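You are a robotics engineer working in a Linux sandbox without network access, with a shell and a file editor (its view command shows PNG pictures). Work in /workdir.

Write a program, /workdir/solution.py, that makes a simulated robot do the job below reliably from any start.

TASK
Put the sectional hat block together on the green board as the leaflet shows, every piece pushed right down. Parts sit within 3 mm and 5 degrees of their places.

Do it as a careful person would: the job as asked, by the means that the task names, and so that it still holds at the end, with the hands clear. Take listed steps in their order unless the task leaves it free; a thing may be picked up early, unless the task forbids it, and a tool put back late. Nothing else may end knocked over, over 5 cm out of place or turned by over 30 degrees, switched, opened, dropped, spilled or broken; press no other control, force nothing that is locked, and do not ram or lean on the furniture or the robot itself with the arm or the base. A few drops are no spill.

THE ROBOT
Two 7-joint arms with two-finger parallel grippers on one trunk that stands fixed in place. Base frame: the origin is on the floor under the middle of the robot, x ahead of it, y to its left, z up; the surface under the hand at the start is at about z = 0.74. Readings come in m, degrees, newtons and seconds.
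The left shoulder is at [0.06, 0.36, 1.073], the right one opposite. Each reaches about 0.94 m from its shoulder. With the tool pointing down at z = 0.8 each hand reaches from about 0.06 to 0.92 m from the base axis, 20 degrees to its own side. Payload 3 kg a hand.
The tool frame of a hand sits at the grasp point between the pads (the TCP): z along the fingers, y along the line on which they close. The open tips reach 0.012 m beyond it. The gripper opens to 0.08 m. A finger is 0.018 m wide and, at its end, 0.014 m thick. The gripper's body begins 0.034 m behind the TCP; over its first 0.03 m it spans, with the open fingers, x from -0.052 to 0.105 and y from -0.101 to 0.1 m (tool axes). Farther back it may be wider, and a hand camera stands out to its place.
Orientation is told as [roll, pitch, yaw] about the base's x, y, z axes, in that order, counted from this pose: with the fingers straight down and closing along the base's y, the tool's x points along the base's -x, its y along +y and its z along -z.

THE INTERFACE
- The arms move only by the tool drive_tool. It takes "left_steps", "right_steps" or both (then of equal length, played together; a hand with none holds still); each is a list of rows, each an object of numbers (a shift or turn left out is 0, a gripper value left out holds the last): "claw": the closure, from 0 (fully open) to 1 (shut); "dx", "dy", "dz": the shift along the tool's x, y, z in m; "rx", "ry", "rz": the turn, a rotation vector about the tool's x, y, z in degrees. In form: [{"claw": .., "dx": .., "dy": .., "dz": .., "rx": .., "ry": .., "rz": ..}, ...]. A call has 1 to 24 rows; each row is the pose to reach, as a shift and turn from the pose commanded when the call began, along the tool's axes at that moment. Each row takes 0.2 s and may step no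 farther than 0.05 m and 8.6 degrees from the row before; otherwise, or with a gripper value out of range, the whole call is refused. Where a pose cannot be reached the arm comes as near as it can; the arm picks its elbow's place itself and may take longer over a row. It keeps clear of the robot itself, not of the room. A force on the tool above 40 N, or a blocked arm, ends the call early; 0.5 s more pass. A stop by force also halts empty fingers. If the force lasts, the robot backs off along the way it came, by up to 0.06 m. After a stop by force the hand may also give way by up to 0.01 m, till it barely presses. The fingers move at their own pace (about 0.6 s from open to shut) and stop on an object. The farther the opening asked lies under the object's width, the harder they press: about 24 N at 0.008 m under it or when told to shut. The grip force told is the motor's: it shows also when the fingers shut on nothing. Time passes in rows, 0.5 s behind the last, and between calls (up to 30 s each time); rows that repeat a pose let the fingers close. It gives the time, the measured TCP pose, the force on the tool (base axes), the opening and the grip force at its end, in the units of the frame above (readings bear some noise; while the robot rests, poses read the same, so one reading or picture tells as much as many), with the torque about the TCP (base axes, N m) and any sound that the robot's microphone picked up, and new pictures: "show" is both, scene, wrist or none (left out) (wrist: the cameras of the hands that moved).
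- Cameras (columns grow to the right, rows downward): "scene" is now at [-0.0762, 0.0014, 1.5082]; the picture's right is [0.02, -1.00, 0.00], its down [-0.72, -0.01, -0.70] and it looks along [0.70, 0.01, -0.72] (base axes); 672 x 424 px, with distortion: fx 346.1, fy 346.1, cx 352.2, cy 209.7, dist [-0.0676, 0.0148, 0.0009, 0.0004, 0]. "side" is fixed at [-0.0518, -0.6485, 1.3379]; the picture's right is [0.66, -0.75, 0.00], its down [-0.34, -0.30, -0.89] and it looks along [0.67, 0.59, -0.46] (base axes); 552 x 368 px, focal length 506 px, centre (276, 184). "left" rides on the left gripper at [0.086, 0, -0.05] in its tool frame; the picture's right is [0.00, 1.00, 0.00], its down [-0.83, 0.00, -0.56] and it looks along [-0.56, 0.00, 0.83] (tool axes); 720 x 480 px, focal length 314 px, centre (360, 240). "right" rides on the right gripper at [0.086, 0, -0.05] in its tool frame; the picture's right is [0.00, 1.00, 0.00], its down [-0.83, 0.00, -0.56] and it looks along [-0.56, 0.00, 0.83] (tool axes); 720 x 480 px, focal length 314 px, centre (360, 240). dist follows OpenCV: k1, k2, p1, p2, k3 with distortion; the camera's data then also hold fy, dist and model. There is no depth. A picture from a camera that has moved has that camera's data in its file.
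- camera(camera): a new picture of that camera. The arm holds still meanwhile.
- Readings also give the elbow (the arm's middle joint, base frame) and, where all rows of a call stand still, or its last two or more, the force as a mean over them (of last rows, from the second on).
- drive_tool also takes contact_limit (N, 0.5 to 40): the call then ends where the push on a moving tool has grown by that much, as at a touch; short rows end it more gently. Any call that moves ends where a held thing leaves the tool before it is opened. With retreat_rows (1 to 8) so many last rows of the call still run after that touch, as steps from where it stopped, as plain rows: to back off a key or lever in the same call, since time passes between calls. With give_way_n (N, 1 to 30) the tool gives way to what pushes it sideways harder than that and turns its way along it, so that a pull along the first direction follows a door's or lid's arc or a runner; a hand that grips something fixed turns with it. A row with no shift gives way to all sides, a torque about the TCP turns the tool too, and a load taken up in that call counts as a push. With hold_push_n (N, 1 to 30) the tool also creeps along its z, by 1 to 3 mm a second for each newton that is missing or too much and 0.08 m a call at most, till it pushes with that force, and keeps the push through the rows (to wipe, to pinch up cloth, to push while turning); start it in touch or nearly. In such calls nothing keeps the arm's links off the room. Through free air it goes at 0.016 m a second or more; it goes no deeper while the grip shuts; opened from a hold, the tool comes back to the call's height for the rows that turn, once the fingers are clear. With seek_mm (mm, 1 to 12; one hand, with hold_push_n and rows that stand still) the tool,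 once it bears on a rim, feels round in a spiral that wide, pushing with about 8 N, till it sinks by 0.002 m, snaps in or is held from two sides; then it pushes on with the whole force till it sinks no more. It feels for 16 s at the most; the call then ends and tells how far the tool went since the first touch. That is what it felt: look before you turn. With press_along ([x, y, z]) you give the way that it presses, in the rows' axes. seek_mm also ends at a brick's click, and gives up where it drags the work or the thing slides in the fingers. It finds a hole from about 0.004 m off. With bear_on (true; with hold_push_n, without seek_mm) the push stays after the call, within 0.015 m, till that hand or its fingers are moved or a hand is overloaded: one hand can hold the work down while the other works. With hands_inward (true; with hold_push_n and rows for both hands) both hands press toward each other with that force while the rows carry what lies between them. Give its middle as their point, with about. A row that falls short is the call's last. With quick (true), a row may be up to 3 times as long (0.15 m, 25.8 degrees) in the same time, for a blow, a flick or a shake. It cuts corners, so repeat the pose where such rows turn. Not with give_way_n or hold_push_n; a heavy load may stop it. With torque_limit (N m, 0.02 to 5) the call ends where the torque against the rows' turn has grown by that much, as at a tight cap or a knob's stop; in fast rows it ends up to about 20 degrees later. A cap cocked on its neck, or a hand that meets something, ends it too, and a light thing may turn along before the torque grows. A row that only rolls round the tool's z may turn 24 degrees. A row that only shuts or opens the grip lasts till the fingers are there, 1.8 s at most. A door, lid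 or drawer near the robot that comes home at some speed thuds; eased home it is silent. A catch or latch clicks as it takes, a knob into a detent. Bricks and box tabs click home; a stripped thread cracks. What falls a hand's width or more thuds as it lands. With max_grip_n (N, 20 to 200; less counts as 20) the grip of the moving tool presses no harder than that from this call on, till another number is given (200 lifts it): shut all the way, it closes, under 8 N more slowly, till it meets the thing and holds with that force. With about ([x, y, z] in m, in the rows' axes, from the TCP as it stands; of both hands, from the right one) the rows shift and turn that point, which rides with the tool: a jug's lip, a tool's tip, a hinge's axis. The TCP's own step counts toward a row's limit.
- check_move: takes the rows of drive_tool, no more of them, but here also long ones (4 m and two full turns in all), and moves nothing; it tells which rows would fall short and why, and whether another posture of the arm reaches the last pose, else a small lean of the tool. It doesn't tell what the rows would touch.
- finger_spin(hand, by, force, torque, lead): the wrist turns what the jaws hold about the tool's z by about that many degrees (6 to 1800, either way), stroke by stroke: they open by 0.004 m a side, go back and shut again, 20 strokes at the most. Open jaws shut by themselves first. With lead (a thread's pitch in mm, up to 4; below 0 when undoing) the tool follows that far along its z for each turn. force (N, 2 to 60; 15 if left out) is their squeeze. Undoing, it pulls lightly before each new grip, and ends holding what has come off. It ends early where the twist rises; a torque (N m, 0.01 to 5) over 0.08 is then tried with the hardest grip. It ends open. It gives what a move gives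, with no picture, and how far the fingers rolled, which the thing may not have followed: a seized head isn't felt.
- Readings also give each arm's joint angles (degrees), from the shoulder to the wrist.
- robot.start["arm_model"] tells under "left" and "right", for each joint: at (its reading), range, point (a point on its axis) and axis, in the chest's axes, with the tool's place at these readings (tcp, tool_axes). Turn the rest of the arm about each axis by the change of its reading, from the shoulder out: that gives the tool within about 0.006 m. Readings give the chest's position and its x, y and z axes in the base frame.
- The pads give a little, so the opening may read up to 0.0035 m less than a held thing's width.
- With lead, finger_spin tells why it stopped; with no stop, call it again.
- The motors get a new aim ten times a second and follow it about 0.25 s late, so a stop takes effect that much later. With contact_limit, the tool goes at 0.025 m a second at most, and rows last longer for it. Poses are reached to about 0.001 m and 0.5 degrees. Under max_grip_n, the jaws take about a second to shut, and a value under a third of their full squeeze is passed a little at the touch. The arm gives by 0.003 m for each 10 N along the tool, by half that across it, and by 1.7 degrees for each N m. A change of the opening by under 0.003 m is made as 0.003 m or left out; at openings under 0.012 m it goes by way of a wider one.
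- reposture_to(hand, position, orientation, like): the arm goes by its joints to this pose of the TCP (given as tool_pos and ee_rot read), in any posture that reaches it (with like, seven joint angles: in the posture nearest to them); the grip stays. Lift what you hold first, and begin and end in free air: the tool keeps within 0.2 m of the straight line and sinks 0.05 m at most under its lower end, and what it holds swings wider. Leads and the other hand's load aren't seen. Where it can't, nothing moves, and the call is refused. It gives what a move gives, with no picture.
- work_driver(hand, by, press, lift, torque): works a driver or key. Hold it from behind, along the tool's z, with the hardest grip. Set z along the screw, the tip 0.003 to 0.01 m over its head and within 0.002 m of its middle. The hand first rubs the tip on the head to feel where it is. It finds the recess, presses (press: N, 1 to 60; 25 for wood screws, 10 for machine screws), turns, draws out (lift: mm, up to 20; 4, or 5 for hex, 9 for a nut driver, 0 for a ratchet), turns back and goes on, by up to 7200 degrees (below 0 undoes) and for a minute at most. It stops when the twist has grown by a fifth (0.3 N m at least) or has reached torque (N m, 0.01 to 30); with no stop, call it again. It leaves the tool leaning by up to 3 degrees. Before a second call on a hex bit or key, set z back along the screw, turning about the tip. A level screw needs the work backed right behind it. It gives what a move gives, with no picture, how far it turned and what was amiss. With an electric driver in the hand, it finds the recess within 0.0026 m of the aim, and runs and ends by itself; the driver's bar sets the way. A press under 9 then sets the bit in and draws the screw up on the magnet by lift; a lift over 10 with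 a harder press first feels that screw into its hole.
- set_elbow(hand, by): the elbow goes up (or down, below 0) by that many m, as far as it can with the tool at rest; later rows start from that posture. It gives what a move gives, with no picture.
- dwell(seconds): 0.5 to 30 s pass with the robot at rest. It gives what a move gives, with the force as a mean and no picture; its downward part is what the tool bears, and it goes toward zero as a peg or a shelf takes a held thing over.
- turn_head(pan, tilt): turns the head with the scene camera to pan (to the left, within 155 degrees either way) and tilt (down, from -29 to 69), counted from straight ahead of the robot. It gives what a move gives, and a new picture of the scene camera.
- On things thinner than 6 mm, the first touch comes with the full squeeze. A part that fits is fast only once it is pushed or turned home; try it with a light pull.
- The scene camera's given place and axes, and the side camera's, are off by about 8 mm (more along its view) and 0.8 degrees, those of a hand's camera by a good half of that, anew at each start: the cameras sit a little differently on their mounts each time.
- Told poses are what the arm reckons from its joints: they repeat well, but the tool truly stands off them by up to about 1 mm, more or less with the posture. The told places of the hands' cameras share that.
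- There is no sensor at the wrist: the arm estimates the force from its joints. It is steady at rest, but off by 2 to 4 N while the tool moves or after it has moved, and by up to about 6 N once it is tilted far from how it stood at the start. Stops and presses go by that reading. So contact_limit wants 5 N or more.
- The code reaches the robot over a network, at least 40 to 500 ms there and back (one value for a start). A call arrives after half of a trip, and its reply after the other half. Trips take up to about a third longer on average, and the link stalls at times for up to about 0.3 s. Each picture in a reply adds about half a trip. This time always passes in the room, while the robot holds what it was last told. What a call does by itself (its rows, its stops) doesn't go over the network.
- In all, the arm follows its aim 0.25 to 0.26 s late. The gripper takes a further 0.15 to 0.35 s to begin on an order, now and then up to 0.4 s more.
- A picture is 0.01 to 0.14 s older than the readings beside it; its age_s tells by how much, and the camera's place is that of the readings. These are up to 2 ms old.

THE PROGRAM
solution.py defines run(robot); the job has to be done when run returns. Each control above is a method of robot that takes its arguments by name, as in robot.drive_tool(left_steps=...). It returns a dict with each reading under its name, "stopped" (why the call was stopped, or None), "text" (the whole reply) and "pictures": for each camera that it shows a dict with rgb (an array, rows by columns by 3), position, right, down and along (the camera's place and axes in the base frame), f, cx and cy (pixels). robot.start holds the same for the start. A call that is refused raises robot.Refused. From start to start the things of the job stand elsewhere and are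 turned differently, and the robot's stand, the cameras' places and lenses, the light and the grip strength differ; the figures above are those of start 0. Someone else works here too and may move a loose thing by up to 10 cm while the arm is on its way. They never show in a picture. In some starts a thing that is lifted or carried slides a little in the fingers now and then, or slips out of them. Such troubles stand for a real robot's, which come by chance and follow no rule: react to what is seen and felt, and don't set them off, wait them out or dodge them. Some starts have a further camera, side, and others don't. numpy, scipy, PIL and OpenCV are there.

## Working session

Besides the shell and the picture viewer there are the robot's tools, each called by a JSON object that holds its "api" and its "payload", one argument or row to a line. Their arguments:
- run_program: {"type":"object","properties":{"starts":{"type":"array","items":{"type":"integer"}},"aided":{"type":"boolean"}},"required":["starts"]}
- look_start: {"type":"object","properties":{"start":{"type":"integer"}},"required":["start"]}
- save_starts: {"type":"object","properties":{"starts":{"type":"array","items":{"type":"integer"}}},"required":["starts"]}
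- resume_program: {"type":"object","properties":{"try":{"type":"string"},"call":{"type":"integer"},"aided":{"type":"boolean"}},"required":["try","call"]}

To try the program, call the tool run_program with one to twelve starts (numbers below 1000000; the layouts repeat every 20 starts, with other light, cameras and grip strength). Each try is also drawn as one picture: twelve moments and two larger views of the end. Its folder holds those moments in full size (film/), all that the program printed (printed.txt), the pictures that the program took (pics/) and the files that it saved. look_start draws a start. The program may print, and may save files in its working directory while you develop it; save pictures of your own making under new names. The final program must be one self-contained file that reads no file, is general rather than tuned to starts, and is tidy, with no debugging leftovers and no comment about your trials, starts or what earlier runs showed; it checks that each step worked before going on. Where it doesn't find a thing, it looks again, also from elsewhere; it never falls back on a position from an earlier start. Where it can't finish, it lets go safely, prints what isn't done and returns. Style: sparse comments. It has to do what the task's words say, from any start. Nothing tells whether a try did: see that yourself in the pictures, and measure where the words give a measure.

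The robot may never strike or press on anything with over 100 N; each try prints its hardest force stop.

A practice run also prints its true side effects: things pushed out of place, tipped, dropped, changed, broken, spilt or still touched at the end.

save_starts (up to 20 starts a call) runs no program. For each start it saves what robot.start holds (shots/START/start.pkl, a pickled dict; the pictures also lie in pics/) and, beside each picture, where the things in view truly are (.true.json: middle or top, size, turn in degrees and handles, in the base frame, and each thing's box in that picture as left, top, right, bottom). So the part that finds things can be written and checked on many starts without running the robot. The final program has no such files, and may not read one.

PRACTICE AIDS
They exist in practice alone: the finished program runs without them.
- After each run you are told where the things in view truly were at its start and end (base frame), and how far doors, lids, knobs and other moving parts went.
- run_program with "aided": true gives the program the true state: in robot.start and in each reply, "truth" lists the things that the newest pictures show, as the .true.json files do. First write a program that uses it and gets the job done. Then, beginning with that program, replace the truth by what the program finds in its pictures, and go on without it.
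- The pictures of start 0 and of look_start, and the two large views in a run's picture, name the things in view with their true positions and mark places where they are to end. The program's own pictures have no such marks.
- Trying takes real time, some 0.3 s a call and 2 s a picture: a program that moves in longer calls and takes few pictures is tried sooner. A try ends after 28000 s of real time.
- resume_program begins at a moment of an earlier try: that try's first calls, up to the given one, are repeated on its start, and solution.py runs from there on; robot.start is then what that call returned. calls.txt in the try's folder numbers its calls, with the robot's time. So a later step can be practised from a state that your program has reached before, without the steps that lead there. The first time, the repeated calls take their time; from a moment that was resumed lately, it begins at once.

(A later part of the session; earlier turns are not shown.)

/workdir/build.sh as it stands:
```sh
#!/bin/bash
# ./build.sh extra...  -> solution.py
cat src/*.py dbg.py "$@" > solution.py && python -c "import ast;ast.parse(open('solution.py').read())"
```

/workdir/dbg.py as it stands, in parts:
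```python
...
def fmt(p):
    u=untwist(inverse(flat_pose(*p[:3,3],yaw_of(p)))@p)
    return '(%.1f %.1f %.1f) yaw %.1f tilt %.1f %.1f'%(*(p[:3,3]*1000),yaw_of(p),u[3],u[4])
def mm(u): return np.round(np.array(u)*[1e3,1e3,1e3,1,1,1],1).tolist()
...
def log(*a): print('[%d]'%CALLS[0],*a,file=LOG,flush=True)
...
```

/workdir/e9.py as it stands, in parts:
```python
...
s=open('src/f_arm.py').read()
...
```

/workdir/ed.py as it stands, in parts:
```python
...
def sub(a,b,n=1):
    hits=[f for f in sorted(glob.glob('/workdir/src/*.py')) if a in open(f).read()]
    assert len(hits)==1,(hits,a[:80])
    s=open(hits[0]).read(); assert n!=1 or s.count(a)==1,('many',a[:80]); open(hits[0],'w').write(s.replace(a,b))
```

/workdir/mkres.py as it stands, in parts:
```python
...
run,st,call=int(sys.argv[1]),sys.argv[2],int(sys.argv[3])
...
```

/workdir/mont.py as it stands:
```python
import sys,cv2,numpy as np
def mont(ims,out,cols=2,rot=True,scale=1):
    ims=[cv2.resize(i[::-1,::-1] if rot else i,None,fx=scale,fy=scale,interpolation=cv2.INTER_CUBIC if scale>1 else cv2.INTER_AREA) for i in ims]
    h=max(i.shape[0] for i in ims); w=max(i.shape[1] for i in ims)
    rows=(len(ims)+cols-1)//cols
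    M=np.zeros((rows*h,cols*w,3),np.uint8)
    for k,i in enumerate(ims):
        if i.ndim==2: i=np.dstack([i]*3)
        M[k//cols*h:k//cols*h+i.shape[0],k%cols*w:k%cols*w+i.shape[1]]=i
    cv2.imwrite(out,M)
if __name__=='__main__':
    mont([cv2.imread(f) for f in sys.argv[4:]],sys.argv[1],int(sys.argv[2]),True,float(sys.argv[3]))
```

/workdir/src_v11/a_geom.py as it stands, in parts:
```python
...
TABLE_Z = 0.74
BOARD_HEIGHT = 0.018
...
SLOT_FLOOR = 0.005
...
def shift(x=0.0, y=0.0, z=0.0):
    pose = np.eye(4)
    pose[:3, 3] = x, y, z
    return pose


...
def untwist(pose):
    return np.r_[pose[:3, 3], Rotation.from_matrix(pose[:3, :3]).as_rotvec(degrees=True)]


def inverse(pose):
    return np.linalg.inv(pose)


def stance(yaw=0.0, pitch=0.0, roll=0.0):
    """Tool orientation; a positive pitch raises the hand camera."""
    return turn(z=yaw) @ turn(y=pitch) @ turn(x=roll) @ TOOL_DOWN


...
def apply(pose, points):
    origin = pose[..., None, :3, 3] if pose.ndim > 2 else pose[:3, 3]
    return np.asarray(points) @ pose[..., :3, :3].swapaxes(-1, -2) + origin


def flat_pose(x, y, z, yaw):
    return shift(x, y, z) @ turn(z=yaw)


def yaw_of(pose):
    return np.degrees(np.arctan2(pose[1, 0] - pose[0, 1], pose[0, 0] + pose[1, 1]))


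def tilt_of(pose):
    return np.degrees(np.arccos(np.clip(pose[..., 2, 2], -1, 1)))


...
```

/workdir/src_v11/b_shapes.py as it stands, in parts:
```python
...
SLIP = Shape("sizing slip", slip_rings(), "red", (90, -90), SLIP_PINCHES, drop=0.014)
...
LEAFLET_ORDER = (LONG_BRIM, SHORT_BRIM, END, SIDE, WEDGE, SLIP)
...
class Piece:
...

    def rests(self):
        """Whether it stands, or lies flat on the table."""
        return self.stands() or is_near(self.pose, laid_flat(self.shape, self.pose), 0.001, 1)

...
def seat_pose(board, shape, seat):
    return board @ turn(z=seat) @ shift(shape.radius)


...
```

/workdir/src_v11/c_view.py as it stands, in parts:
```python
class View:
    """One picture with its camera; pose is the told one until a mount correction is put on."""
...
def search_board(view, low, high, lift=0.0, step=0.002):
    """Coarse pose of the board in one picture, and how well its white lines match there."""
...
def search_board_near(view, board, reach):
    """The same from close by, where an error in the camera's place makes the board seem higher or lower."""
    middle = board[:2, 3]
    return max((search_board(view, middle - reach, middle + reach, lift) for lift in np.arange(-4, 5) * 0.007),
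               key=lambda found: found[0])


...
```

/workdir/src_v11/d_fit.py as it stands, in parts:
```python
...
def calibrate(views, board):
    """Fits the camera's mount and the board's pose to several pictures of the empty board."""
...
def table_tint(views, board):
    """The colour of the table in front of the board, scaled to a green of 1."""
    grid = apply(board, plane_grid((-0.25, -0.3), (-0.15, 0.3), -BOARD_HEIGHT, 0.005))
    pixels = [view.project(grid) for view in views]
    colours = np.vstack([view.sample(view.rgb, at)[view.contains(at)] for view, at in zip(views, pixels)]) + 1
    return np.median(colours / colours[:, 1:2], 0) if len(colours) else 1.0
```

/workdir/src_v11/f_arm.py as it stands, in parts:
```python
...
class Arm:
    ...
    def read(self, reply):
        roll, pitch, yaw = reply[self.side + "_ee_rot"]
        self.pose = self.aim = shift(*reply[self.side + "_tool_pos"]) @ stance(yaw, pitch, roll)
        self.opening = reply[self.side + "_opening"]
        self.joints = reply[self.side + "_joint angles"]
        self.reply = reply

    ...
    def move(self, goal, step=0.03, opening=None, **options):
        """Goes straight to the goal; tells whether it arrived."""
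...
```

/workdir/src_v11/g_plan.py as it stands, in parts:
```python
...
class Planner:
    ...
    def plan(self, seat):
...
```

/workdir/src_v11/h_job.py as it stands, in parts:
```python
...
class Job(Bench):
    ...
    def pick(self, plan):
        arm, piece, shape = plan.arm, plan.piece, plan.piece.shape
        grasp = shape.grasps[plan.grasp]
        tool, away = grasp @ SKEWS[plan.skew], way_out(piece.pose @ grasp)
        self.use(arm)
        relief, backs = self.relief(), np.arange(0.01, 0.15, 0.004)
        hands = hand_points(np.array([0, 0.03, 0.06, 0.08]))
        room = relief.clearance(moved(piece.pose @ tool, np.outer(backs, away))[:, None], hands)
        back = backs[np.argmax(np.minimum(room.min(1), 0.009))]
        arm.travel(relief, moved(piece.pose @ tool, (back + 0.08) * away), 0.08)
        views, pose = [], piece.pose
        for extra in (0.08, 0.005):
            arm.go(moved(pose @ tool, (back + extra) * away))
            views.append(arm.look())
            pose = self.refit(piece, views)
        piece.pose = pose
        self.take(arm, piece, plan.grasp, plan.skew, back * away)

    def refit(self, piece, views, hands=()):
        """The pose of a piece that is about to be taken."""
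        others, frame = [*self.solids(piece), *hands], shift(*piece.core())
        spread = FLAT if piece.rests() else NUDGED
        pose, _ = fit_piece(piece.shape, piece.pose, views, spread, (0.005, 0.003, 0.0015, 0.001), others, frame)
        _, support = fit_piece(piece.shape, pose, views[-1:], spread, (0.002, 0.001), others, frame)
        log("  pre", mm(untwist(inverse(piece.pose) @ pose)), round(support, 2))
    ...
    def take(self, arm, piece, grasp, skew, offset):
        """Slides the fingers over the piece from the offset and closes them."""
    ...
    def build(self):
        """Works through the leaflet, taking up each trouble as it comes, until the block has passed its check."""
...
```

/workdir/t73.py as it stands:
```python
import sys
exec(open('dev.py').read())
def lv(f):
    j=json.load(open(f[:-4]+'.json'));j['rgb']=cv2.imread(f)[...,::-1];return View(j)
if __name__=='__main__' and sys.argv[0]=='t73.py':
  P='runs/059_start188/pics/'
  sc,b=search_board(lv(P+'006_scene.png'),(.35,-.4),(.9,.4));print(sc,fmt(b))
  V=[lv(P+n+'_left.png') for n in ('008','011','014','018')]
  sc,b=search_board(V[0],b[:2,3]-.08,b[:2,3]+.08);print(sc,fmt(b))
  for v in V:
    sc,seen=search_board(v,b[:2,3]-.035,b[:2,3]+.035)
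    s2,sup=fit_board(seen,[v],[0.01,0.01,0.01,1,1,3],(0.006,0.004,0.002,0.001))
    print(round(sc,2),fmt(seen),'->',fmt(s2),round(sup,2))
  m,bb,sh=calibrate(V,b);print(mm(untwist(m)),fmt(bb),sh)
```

View /workdir/tmp/m.png

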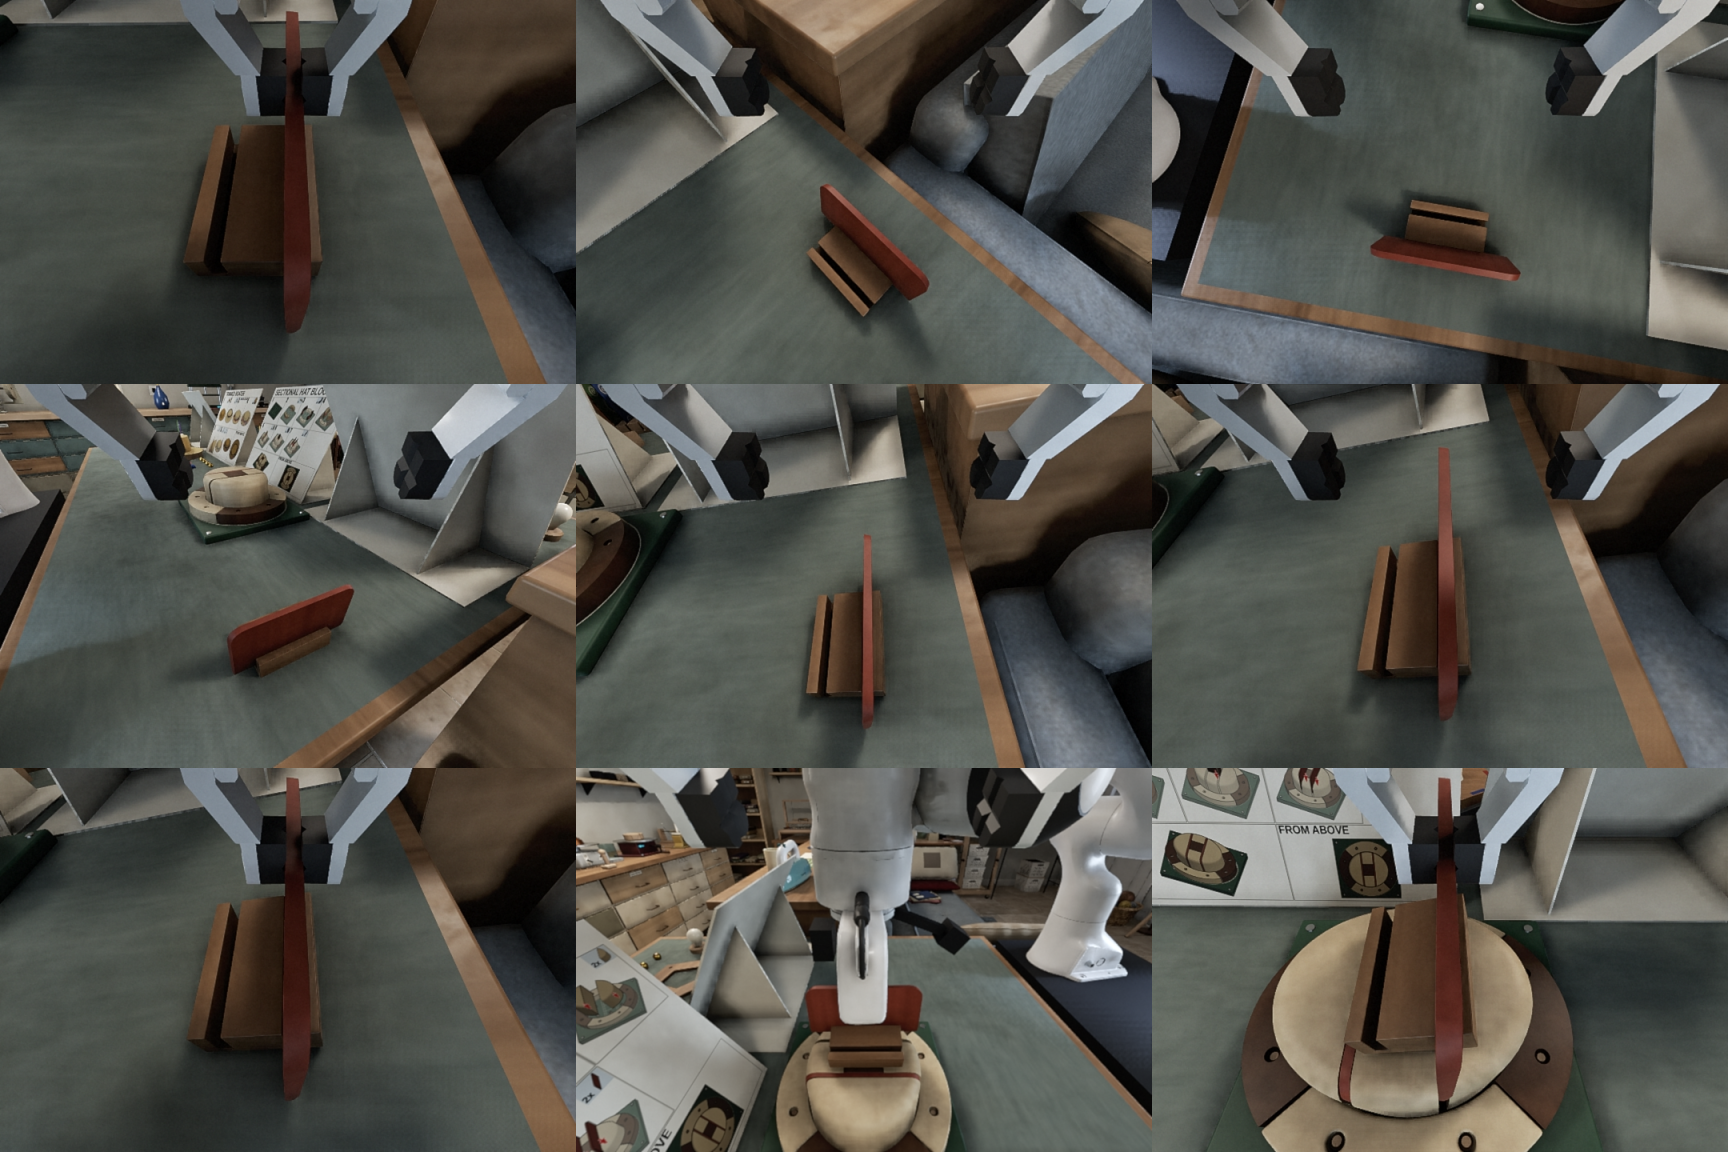

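```bash
cd /workdir && ls -d runs/*188* runs/*169*; ls runs/*188*/*.pkl; cat t_p2.py | head -40; cat dbg.py; cat t76.py | head -30; sed -n 560,600p runs/053_start169/calls.txt | tr '\n' ';'
```

```text
runs/053_start169
runs/059_start188
runs/060_start188
runs/061_start188
exec(open('dev.py').read())
import sys
class Rob: pass
def job_at(run,st,call):
    S=pickle.load(open(R(run,st)+'/shots.pkl','rb'))
    r=Rob();r.start=pickle.load(open(f'shots/{int(st)%20}/start.pkl','rb'))
    job=Job(r);s=[s for s in S if s['call']<=call][-1]
    for a in job.arms: a.board=[q['board'] for q in S if q['side']==a.side and q['board'] is not None][-1]
    job.board=job.arms[1].board
    job.pieces=[Piece(SH[a],b,c) for a,b,c in s['pieces']]
    return job
if __name__=='__main__':
  for st_,call,sh in (('6',263,WEDGE),('12',282,WEDGE),('13',226,SIDE)):
    job=job_at(22,st_,call)
    p=[p for p in job.pieces if p.shape is sh and p.seat is None][0];seat=job.open_seats(sh)[0]
    print(st_,fmt(p.pose),seat)
    for a in job.arms:
        t=pick_costs(a,job.relief(),sh,p.pose);g=seat_pose(a.board,sh,seat);q=place_costs(a,job.relief(p),sh,g,sh.drop)
        print(a.side,'pick',np.isfinite(t).sum(),t.min(),'place',np.isfinite(q).sum(),q.min(), release_height(job.relief(p),g@sh.grasps,sh.widths).min())


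import pickle, time, traceback
OFF={'long brim piece':90,'short brim piece':0,'crown end piece':0,'crown side piece':90,'crown wedge':90,'sizing slip':0}
SH={s.name:s for s in LEAFLET_ORDER}
def truth_pose(t): return flat_pose(t['centre'][0],t['centre'][1],t['foot_top_z'][0],t['yaw']+OFF[t['name']])
def fmt(p):
    u=untwist(inverse(flat_pose(*p[:3,3],yaw_of(p)))@p)
    return '(%.1f %.1f %.1f) yaw %.1f tilt %.1f %.1f'%(*(p[:3,3]*1000),yaw_of(p),u[3],u[4])
def mm(u): return np.round(np.array(u)*[1e3,1e3,1e3,1,1,1],1).tolist()
SHOTS=[];CALLS=[0];JL=open('joints.txt','w')
LOG=open('log.txt','w')
def log(*a): print('[%d]'%CALLS[0],*a,file=LOG,flush=True)
class Proxy:
    def __init__(s,robot): s.r=robot;s.start=robot.start;s.Refused=robot.Refused;s.last=None
    def __getattr__(s,name):
        def f(**kw):
            CALLS[0]+=1;s.last=getattr(s.r,name)(**kw)
            for side in ('left','right'):
                if side+'_steps' in kw or kw.get('hand')==side:
                    JL.write('%d %s %s %s %s %s el %s\n'%(CALLS[0],name[:5],side[0],[round(x*1e3) for x in s.last[side+'_tool_pos']],[round(x) for x in s.last[side+'_ee_rot']],[round(x) for x in s.last[side+'_joint angles']],[round(x*1e3) for x in s.last[side+'_elbow']]));JL.flush()
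                    for l in s.last['text'].split('\n'):
                        if l.startswith(side+' hand'): log('   short:',l[:200])
            if s.last['stopped']: log('   stop:',s.last['stopped'][:150])
            snd=[l for l in s.last['text'].split('\n') if not l.startswith(('left','right','chest','head','time','stop','taken'))]
            if snd: log('   text:',str(snd)[:300])
            return s.last
        return f
def st(arm):
    r=arm.reply
    return 'F %s open %.1f t %.0f'%(r[arm.side+'_force'],arm.opening*1000,r['time_s'])
_look=Arm.look
def look(arm):
    import sys
    v=_look(arm);v.truth=arm.robot.last.get('truth');f=sys._getframe(1)
    tag=f.f_code.co_name
    if tag=='look_around': tag=f.f_back.f_code.co_name
    SHOTS.append(dict(call=CALLS[0],tag=tag,side=arm.side,mount=arm.mount,balance=arm.balance,tool=v.tool,opening=arm.opening,truth=v.truth,board=arm.board,
       load=arm.load and (arm.load.piece.shape.name,arm.load.held),pieces=[(p.shape.name,p.pose,p.seat) for p in JOB[0].pieces]))
    return v
Arm.look=look
JOB=[]
def describe(self,plan):
    G=plan.piece.shape.grasps[plan.grasp];e=plan.ending
    log('==',plan.piece.shape.name,'seat',e.seat,plan.arm.side,'cost %.1f'%plan.cost,'G',(G[:3,3]*1e3).round().astype(int).tolist(),'ax',np.abs(G[:3,1]).argmax(),'tool',plan.arm.angles(plan.piece.pose@G).round().astype(int).tolist(),'skew',plan.skew,'AIR '+fmt(plan.air) if plan.air is not None else '','from',fmt(plan.piece.pose))
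Job.describe=describe
_go=Arm.go
def go(arm,goal,*a,**k):
    try: _go(arm,goal,*a,**k)
    except Trouble:
        log('   go failed: at',(arm.pose[:3,3]*1e3).round().tolist(),arm.angles(arm.pose).round().tolist(),'goal',(goal[:3,3]*1e3).round().tolist(),arm.angles(goal).round().tolist(),'strain',arm.strain(arm.pose).round(1),arm.strain(goal).round(1),arm.reply[arm.side+'_joint angles']);raise
Arm.go=go
import sys
exec(open('t73.py').read().split("if __name__")[0])
P='runs/060_start188/pics/'
s=pickle.load(open('shots/0/start.pkl','rb'))
j=json.load(open(P+'000_right.json'))
cam=np.eye(4);cam[:3,3]=[.086,0,-.05];cam[:3,:3]=np.column_stack([[0,1,0],[-.8275,0,-.5615],[-.5615,0,.8275]])
for n in ('484','520','547','554'):
    t=lv(P+n+'_right.png').told@inverse(cam);print(n,fmt(t@TOOL_DOWN))
560 1260.2 s drive_tool;561 1261.2 s set_elbow;562 1261.3 s camera;563 1265.4 s drive_tool;564 1266.2 s drive_tool;565 1266.3 s camera;566 1268.0 s drive_tool;567 1268.1 s camera;568 1269.9 s drive_tool;569 1270.9 s drive_tool;570 1273.1 s drive_tool;571 1274.5 s drive_tool;572 1274.7 s camera;573 1276.7 s drive_tool;574 1280.1 s drive_tool;575 1280.2 s camera;576 1283.7 s drive_tool;577 1283.8 s camera;578 1287.2 s drive_tool;579 1287.3 s camera;580 1290.4 s drive_tool;581 1290.5 s camera;582 1294.9 s drive_tool;583 1295.0 s camera;584 1303.2 s drive_tool;585 1308.1 s drive_tool;586 1308.2 s camera;587 1313.2 s drive_tool;588 1317.9 s drive_tool;589 1318.0 s camera;590 1321.7 s drive_tool;591 1322.5 s drive_tool;592 1322.7 s camera;593 1324.4 s drive_tool;594 1324.5 s camera;595 1326.0 s drive_tool;596 1327.0 s drive_tool;597 1329.0 s drive_tool;598 1330.2 s drive_tool;599 1330.3 s camera;600 1332.5 s drive_tool;ls: cannot access 'runs/*188*/*.pkl': No such file or directory
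```

```bash
cd /workdir && cat src/a_geom.py; cat runs/060_start188/pics/547_right.json; ls runs/060_start188/pics | grep png | sort -n | head -40 | tr '\n' ' '
```

```text
"""Builds the sectional hat block on its board with two arms and their hand cameras."""
from collections import Counter, namedtuple
from contextlib import suppress
from itertools import permutations, product

import cv2
import numpy as np
from scipy.ndimage import gaussian_filter1d
from scipy.optimize import least_squares
from scipy.spatial import ConvexHull
from scipy.spatial.transform import Rotation

TABLE_Z = 0.74
BOARD_HEIGHT = 0.018
CROWN_AXES = (0.074, 0.088)
BRIM_AXES = (0.117, 0.131)
CROWN_HEIGHT = 0.075
BRIM_HEIGHT = 0.024
SLOT_FLOOR = 0.005
FLAT = (0.006, 0.006, 0.0004, 0.1, 0.1, 5)
NUDGED = (0.003, 0.003, 0.002, 2, 2, 3)
FREE = (0.005, 0.005, 0.005, 5, 5, 5)
SEATED = (0.002, 0.002, 0.0003, 0.1, 0.1, 2)
UP = np.array([0.0, 0.0, 1.0])
TOOL_DOWN = np.diag([-1.0, 1.0, -1.0, 1.0])


# Rigid poses are 4 x 4 matrices; lengths are in m and angles in degrees.

def shift(x=0.0, y=0.0, z=0.0):
    pose = np.eye(4)
    pose[:3, 3] = x, y, z
    return pose


def moved(poses, offsets):
    """Poses shifted along the base's axes."""
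    offsets = np.asarray(offsets)
    steps = np.zeros((*offsets.shape[:-1], 4, 4))
    steps[..., :3, 3] = offsets
    return poses + steps


def turn(x=0.0, y=0.0, z=0.0):
    pose = np.eye(4)
    pose[:3, :3] = Rotation.from_rotvec([x, y, z], degrees=True).as_matrix()
    return pose


def twist(six):
    return shift(*six[:3]) @ turn(*six[3:])


def untwist(pose):
    return np.r_[pose[:3, 3], Rotation.from_matrix(pose[:3, :3]).as_rotvec(degrees=True)]


def inverse(pose):
    return np.linalg.inv(pose)


def stance(yaw=0.0, pitch=0.0, roll=0.0):
    """Tool orientation; a positive pitch raises the hand camera."""
    return turn(z=yaw) @ turn(y=pitch) @ turn(x=roll) @ TOOL_DOWN


def leaning(yaw, x, y):
    """Tool orientation as a yaw and then a lean about the base's level axes."""
    return turn(x, y) @ stance(yaw)


def apply(pose, points):
    origin = pose[..., None, :3, 3] if pose.ndim > 2 else pose[:3, 3]
    return np.asarray(points) @ pose[..., :3, :3].swapaxes(-1, -2) + origin


def flat_pose(x, y, z, yaw):
    return shift(x, y, z) @ turn(z=yaw)


def yaw_of(pose):
    return np.degrees(np.arctan2(pose[1, 0] - pose[0, 1], pose[0, 0] + pose[1, 1]))


def tilt_of(pose):
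    return np.degrees(np.arccos(np.clip(pose[..., 2, 2], -1, 1)))


def is_near(pose, other, within, degrees):
    error = untwist(inverse(pose) @ other)
    return np.linalg.norm(error[:3]) < within and np.linalg.norm(error[3:]) < degrees


def polyline(stops, count):
    """Points along straight legs, about count of them in all, that include every stop but the first."""
    stops = np.array(stops, float)
    lengths = np.linalg.norm(np.diff(stops, axis=0), axis=1)
    step = max(lengths.sum() / (count - len(lengths)), 0.004)
    return [point for a, b, length in zip(stops, stops[1:], lengths)
            for point in np.linspace(a, b, int(length / step) + 2)[1:]]


def poses_along(stops, step):
    """Tool poses through stops of position, yaw and lean, with a soft beginning and end."""
    legs = np.diff(stops, axis=0)
    rows = np.maximum(np.linalg.norm(legs[:, :3], axis=1) / step, np.linalg.norm(legs[:, 3:], axis=1) / 7)
    rows = np.r_[0, np.cumsum(rows + 1e-9)]
    count = int(rows[-1]) + 1
    marks = np.r_[0.4, np.arange(1, count), count - 0.4, count] if count > 2 else np.arange(count) + 1.0
    columns = [np.interp(marks * rows[-1] / count, rows, column) for column in np.transpose(stops)]
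    return [shift(*row[:3]) @ leaning(*row[3:]) for row in zip(*columns)]


def wrap(angle, period=360.0):
    return (angle + period / 2) % period - period / 2


def unit(vectors):
    return vectors / (np.linalg.norm(vectors, axis=-1, keepdims=True) + 1e-12)


def dots(a, b):
    return (a * b).sum(-1)


def box_corners(xs, ys, zs):
    return np.array(list(product(xs, ys, zs)), float)


def hull_planes(points):
    return np.unique(ConvexHull(points).equations.round(5), axis=0)


def chords(planes, starts, directions):
    """Where lines enter and leave a convex solid, in multiples of their directions."""
    rate = directions @ planes[:, :3].T
    rate = np.where(np.abs(rate) < 1e-9, 1e-9, rate)
    cut = -(starts @ planes[:, :3].T + planes[:, 3]) / rate
    return np.where(rate < 0, cut, -np.inf).max(-1), np.where(rate > 0, cut, np.inf).min(-1)

{"position": [0.402, -0.4427, 0.8683], "right": [-0.0013, 0.9868, 0.1622], "down": [0.827, -0.0901, 0.5549], "along": [0.5621, 0.1349, -0.8159], "f": 313.5, "cx": 360.0, "cy": 240.0, "age_s": 0.03}000_left.png 000_right.png 000_scene.png 000_side.png 006_scene.png 008_left.png 011_left.png 014_left.png 018_left.png 021_left.png 023_left.png 026_left.png 028_left.png 031_left.png 033_left.png 038_right.png 040_right.png 043_right.png 047_right.png 050_right.png 052_right.png 055_right.png 057_right.png 060_right.png 062_right.png 069_left.png 071_left.png 077_left.png 082_left.png 095_left.png 099_left.png 101_left.png 107_left.png 111_left.png 124_left.png 127_left.png 130_left.png 135_left.png 139_left.png 151_left.png 
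```

```bash
cd /workdir && cat t73.py; cat dev.py; cat aid.py; cat ed.py; tail -20 runs/061_start188/printed.txt | cut -c1-200
```

```text
import sys
exec(open('dev.py').read())
def lv(f):
    j=json.load(open(f[:-4]+'.json'));j['rgb']=cv2.imread(f)[...,::-1];return View(j)
if __name__=='__main__' and sys.argv[0]=='t73.py':
  P='runs/059_start188/pics/'
  sc,b=search_board(lv(P+'006_scene.png'),(.35,-.4),(.9,.4));print(sc,fmt(b))
  V=[lv(P+n+'_left.png') for n in ('008','011','014','018')]
  sc,b=search_board(V[0],b[:2,3]-.08,b[:2,3]+.08);print(sc,fmt(b))
  for v in V:
    sc,seen=search_board(v,b[:2,3]-.035,b[:2,3]+.035)
    s2,sup=fit_board(seen,[v],[0.01,0.01,0.01,1,1,3],(0.006,0.004,0.002,0.001))
    print(round(sc,2),fmt(seen),'->',fmt(s2),round(sup,2))
  m,bb,sh=calibrate(V,b);print(mm(untwist(m)),fmt(bb),sh)
import glob,pickle,time,json
exec(''.join(open(f).read() for f in sorted(glob.glob('/workdir/src/*.py'))))
exec(open('/workdir/dbg.py').read())
from mont import mont
def load_view(run,s):
    base=s['file'][:-4]
    j=json.load(open(base+'.json'));j['rgb']=cv2.imread(base+'.png')[...,::-1]
    v=View(j,s['mount'],s.get('balance',1.0));v.tool=s['tool'];v.truth=s['truth'];v.meta=s
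    for c in finger_corners(s['opening']): v.solids.append((hull_planes(c+0.0015*np.sign(c-c.mean(0))),v.tool))
    v.fingers=finger_mask(v,s['opening'])
    return v
def finger_mask(v,o):
    M=np.zeros(v.rgb.shape[:2],np.uint8)
    for c in finger_corners(o):
        cv2.fillConvexPoly(M,cv2.convexHull(v.project(apply(v.tool,c+.003*np.sign(c-c.mean(0)))).round().astype(np.int32)),1)
    return M
def shots(run):
    S=pickle.load(open(run+'/shots.pkl','rb'))
    F=[f for f in glob.glob(run+'/pics/*.png') if f.endswith(('left.png','right.png')) and '/000_' not in f]
    F.sort(key=lambda f:int(f.split('/')[-1].split('_')[0]))
    for s,f in zip(S,F[len(F)-len(S):] if len(F)>len(S) else F): s['file']=f
    S=[s for s in S if 'file' in s]
    if 'balance' not in S[0]:
        for side in ('left','right'):
            b=[q['board'] for q in S if q['side']==side and q['board'] is not None]
            if not b: continue
            bal=table_tint([load_view(0,s) for s in S if s['side']==side and s['tag']=='find_board'],b[0])
            for s in S:
                if s['side']==side: s['balance']=bal
    return S
def R(n,st='*'): return glob.glob('/workdir/runs/%03d_start%s'%(n,st))[0]
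def log(*a): print(*a)
def draw(view,items,scale=2,gamma=0.8):
    im=(255*np.clip(view.rgb[...,::-1]/255,0,1)**gamma).astype(np.uint8)
    im=cv2.resize(im,None,fx=scale,fy=scale,interpolation=cv2.INTER_CUBIC)
    for shape,pose in items:
        if shape is None: P=apply(pose,LINE_POINTS)
        elif isinstance(shape,np.ndarray): P=apply(pose,shape)
        else: P=apply(pose,shape.points[vis(shape,apply(inverse(pose),view.pose[:3,3]))])
        for u in (view.project(P)+.5)*scale-.5:
            cv2.circle(im,tuple(np.round(u*16).astype(int)),12,(255,255,0),-1,cv2.LINE_AA,4)
    return im
def all_truth(S):
    T={}
    for s in S:
        for t in s['truth'] or []:
            if t['name'] in SH and not any(t['name']==u['name'] and np.linalg.norm(np.subtract(t['centre'],u['centre']))<.01 for u in T.values()): T[len(T)]=t
    return [Piece(SH[t['name']],truth_pose(t)) for t in T.values()]
def label_image(v,pieces):
    L=np.full(v.rgb.shape[:2],255,np.uint8)
    for k in np.argsort([-np.linalg.norm(p.pose[:3,3]-v.pose[:3,3]) for p in pieces]):
        p=pieces[k]
        if ((p.pose[:3,3]-v.pose[:3,3])@v.pose[:3,2])<.05: continue
        for part in (brim_parts(p.shape.rings.shape[1]//2) if len(p.shape.solids)>1 else [slice(None)]):
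            px=v.project(apply(p.pose,p.shape.rings[:,part].reshape(-1,3)))
            cv2.fillConvexPoly(L,cv2.convexHull(px.round().astype(np.int32)),int(k))
    for c in finger_corners(v.meta['opening']):
        px=v.project(apply(v.tool,c+.003*np.sign(c-c.mean(0))));cv2.fillConvexPoly(L,cv2.convexHull(px.round().astype(np.int32)),254)
    return L

def vis(shape,eye):
    r=shape.visible(eye);return r[0] if isinstance(r,tuple) else r
def near_truth(views,shape,pose,d=.03):
    T=[t for v in views for t in (v.truth or []) if t['name']==shape.name]
    T=[t for t in T if np.linalg.norm(np.array(t['centre'])-apply(pose,[0,0,shape.height/2]))<d]
    return min(T,key=lambda t:np.linalg.norm(np.array(t['centre'])-apply(pose,[0,0,shape.height/2]))) if T else None
def terr(t,shape,pose):
    if t is None: return 'none'
    return 'd %s yaw %.1f tilt %s/%.1f'%(((apply(pose,[0,0,shape.height/2])-t['centre'])*1e3).round(1).tolist(),wrap(yaw_of(pose)-t['yaw']-OFF[shape.name],180 if shape is WEDGE else 360),t['tilt'],tilt_of(pose))
def found(self,piece,support,views): log('  found',piece.shape.name,fmt(piece.pose),round(support,2),terr(near_truth(views,piece.shape,piece.pose),piece.shape,piece.pose))
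def check_held(self,arm,view):
    p=view.tool@arm.load.held;sh=arm.load.piece.shape
    if view.truth: log('    truth',terr(near_truth([view],sh,p),sh,p))
def check_seated(self,piece,views):
    if views and views[0].truth: log('    seated truth',terr(near_truth(views,piece.shape,piece.pose),piece.shape,piece.pose))
Bench.found,Job.check_held,Job.check_seated=found,check_held,check_seated
_run=run
_init=Job.__init__
def init(self,robot): _init(self,robot);JOB.append(self)
Job.__init__=init
def run(robot):
    t=time.process_time()
    try: _run(Proxy(robot))
    finally:
        pickle.dump(SHOTS,open('shots.pkl','wb'));log('cpu',time.process_time()-t,'seated',len(JOB[0].seated()))
import glob
def sub(a,b,n=1):
    hits=[f for f in sorted(glob.glob('/workdir/src/*.py')) if a in open(f).read()]
    assert len(hits)==1,(hits,a[:80])
    s=open(hits[0]).read(); assert n!=1 or s.count(a)==1,('many',a[:80]); open(hits[0],'w').write(s.replace(a,b))
{'name': 'sizing slip', 'centre': [0.594, 0.046, 0.795], 'size': [0.006, 0.143, 0.075], 'yaw': 90.0, 'tilt': 0, 'foot_top_z': [0.758, 0.833]}
{'name': 'sizing slip', 'centre': [0.412, 0.019, 0.743], 'size': [0.006, 0.143, 0.075], 'yaw': 21.0, 'tilt': 90, 'foot_top_z': [0.74, 0.746]}
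{'name': 'slip holder', 'centre': [0.59, 0.012, 0.844], 'size': [0.062, 0.09, 0.022], 'yaw': -90.0, 'tilt': 0, 'foot_top_z': [0.833, 0.855]}
```

```bash
cd /workdir && cat > /tmp/e.py <<'E'
from ed import sub
sub('''        self.take(arm, piece, plan.grasp, plan.skew, back * away)
''','''        self.take(arm, piece, plan.grasp, plan.skew, back * away)
        if piece.leans_in_slot():
            # Lifted like that, it would jam and take its holder along.
            pose = arm.pose @ arm.load.held
            upright = flat_pose(*apply(pose, (0, 0, 0.012))[:2], pose[2, 3] + 0.001, yaw_of(pose))
            arm.move(upright @ inverse(arm.load.held), 0.004)
            log("  righted", fmt(pose), "->", fmt(arm.pose @ arm.load.held), st(arm))
''')
sub('''    def rests(self):
''','''    def leans_in_slot(self):
        return self.shape is SLIP and 3 < tilt_of(self.pose) < 15 and self.pose[2, 3] < TABLE_Z + SLOT_FLOOR + 0.003

    def rests(self):
''')
E
PYTHONPATH=. python /tmp/e.py
cat > mk188.py <<'E'
import sys,os
exec(open('t73.py').read().split("if __name__")[0])
P='runs/060_start188/pics/'
sc,b=search_board(lv(P+'006_scene.png'),(.35,-.4),(.9,.4))
s0=pickle.load(open('shots/8/start.pkl','rb'))
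A={}
for side,ns in (('left',('008','011','014','018')),('right',('038','040','043','047'))):
    V=[lv(P+n+'_%s.png'%side) for n in ns]
    sc,b=search_board_near(V[0],b,0.08);b=flat_pose(*b[:2,3],TABLE_Z+BOARD_HEIGHT,yaw_of(b))
    m,b,sh=calibrate(V,b);print(side,mm(untwist(m)),fmt(b),sh)
    r,p,y=s0[side+'_ee_rot'];cam=inverse(shift(*s0[side+'_tool_pos'])@stance(y,p,r))@View(s0['pictures'][side]).told
    A[side]=dict(mount=m.tolist(),board=b.tolist(),balance=np.array(table_tint(V,b)).tolist(),camera=cam.tolist())
pieces=[(sh.name,seat_pose(b,sh,seat).tolist(),seat) for sh in LEAFLET_ORDER for seat in sh.seats if (sh,seat)!=(SLIP,-90)]
slots=[flat_pose(0.488,-0.44,0.745,90).tolist(),flat_pose(0.488,-0.404,0.745,90).tolist()]
src=open('mkres.py').read()
body=src.split("open('res.py','w').write(")[1].split("os.system")[0]
call=int(sys.argv[1]);sys.argv=[0,0,0,0,0.48,-0.42];s=dict(pieces=[(a,np.array(p),c) for a,p,c in pieces])
exec("open('res.py','w').write("+body)
os.system('./build.sh aid.py res.py')
E
python mk188.py 513; grep -n "holder" runs/060_start188/printed.txt | head -3; head -c 600 runs/061_start188/printed.txt
```

```text
left [-0.9, -5.1, 12.7, 0.4, 0.0, 0.1] (591.4 20.2 758.1) yaw -0.2 tilt 0.0 0.0 0.9987312
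right [2.0, 3.2, 2.0, -0.1, 0.2, 0.1] (591.6 19.9 757.8) yaw 0.1 tilt 0.0 0.0 0.9985816
{'name': 'sizing slip', 'centre': [0.594, 0.046, 0.795], 'size': [0.006, 0.143, 0.075], 'yaw': 90.0, 'tilt': 0, 'foot_top_z': [0.758, 0.833]}
{'name': 'sizing slip', 'centre': [0.412, 0.019, 0.743], 'size': [0.006, 0.143, 0.075], 'yaw': 21.0, 'tilt': 90, 'foot_top_z': [0.74, 0.746]}
{'name': 'slip holder', 'centre': [0.59, 0.012, 0.844], 'size': [0.062, 0.09, 0.022], 'yaw': -90.0, 'tilt': 0, 'foot_top_z': [0.833, 0.855]}
```

{"api": "resume_program", "payload": {
  "try": "060_start188",
  "call": 513
}}

```text
start 188: the program ran to its end; ended at 3641 s after 742 calls; force stops 1, the hardest at 49 N; side effects: none; picture: runs/062_start188/film.png
truly, at the start (base frame, m): long brim piece middle [0.577, 0.219, 0.752], turned 1.0 degrees; short brim piece middle [0.59, 0.3, 0.752], turned 90.0 degrees; crown end piece middle [0.557, -0.186, 0.777], turned 116.0 degrees; crown side piece middle [0.68, -0.204, 0.777], turned -101.0 degrees; sizing slip middle [0.486, -0.388, 0.782], turned -90.0 degrees; long brim piece middle [0.572, 0.394, 0.752], turned 2.0 degrees; short brim piece middle [0.489, 0.489, 0.752], turned 83.0 degrees; crown end piece middle [0.558, -0.289, 0.777], turned -89.0 degrees; crown side piece middle [0.63, -0.39, 0.777], turned -142.0 degrees; sizing slip middle [0.486, -0.424, 0.782], turned -90.0 degrees; crown wedge middle [0.68, -0.3, 0.777], turned -96.0 degrees; leaflet middle [0.848, 0.184, 0.873], turned -90.0 degrees; slip holder middle [0.486, -0.406, 0.751], turned -90.0 degrees; grooved post middle [0.995, 0.155, 0.816], turned 0.0 degrees; gilt press button middle [0.67, 0.555, 0.747], turned -90.0 degrees
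truly, at the end (base frame, m): long brim piece middle [0.506, 0.02, 0.77], turned 90.0 degrees; short brim piece middle [0.593, 0.117, 0.77], turned 90.0 degrees; crown end piece middle [0.592, -0.038, 0.795], turned -90.0 degrees; crown side piece middle [0.545, 0.019, 0.795], turned 90.0 degrees; sizing slip middle [0.594, 0.047, 0.795], turned 90.0 degrees; long brim piece middle [0.678, 0.02, 0.77], turned -90.0 degrees; short brim piece middle [0.592, -0.077, 0.77], turned -90.0 degrees; crown end piece middle [0.592, 0.08, 0.795], turned 90.0 degrees; crown side piece middle [0.639, 0.019, 0.795], turned -90.0 degrees; sizing slip middle [0.372, 0.021, 0.743], turned -130.0 degrees; crown wedge middle [0.592, 0.019, 0.795], turned -90.0 degrees; yellow felt flower middle [0.505, 0.58, 0.746], turned -67.0 degrees; red felt flower middle [0.505, 0.665, 0.746], turned -90.0 degrees; blue felt flower middle [0.59, 0.58, 0.746], turned -21.0 degrees; pink felt flower middle [0.59, 0.665, 0.746], turned -44.0 degrees; gilt press button middle [0.67, 0.555, 0.747], turned -90.0 degrees
Looking again: the sizing slip slipped out of the fingers.
Looking again: the sizing slip slipped out of the fingers.
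Looking again: the sizing slip slipped out of the fingers.
Looking again: the sizing slip sits askew in the fingers.
Looking again: the right hand did not get through: out of reach.
Looking again: a crown side piece is nowhere to be seen.
Looking again: a crown side piece is nowhere to be seen.
Stopped: a crown side piece is nowhere to be seen.
Not in place: crown side piece, crown wedge, sizing slip.
```

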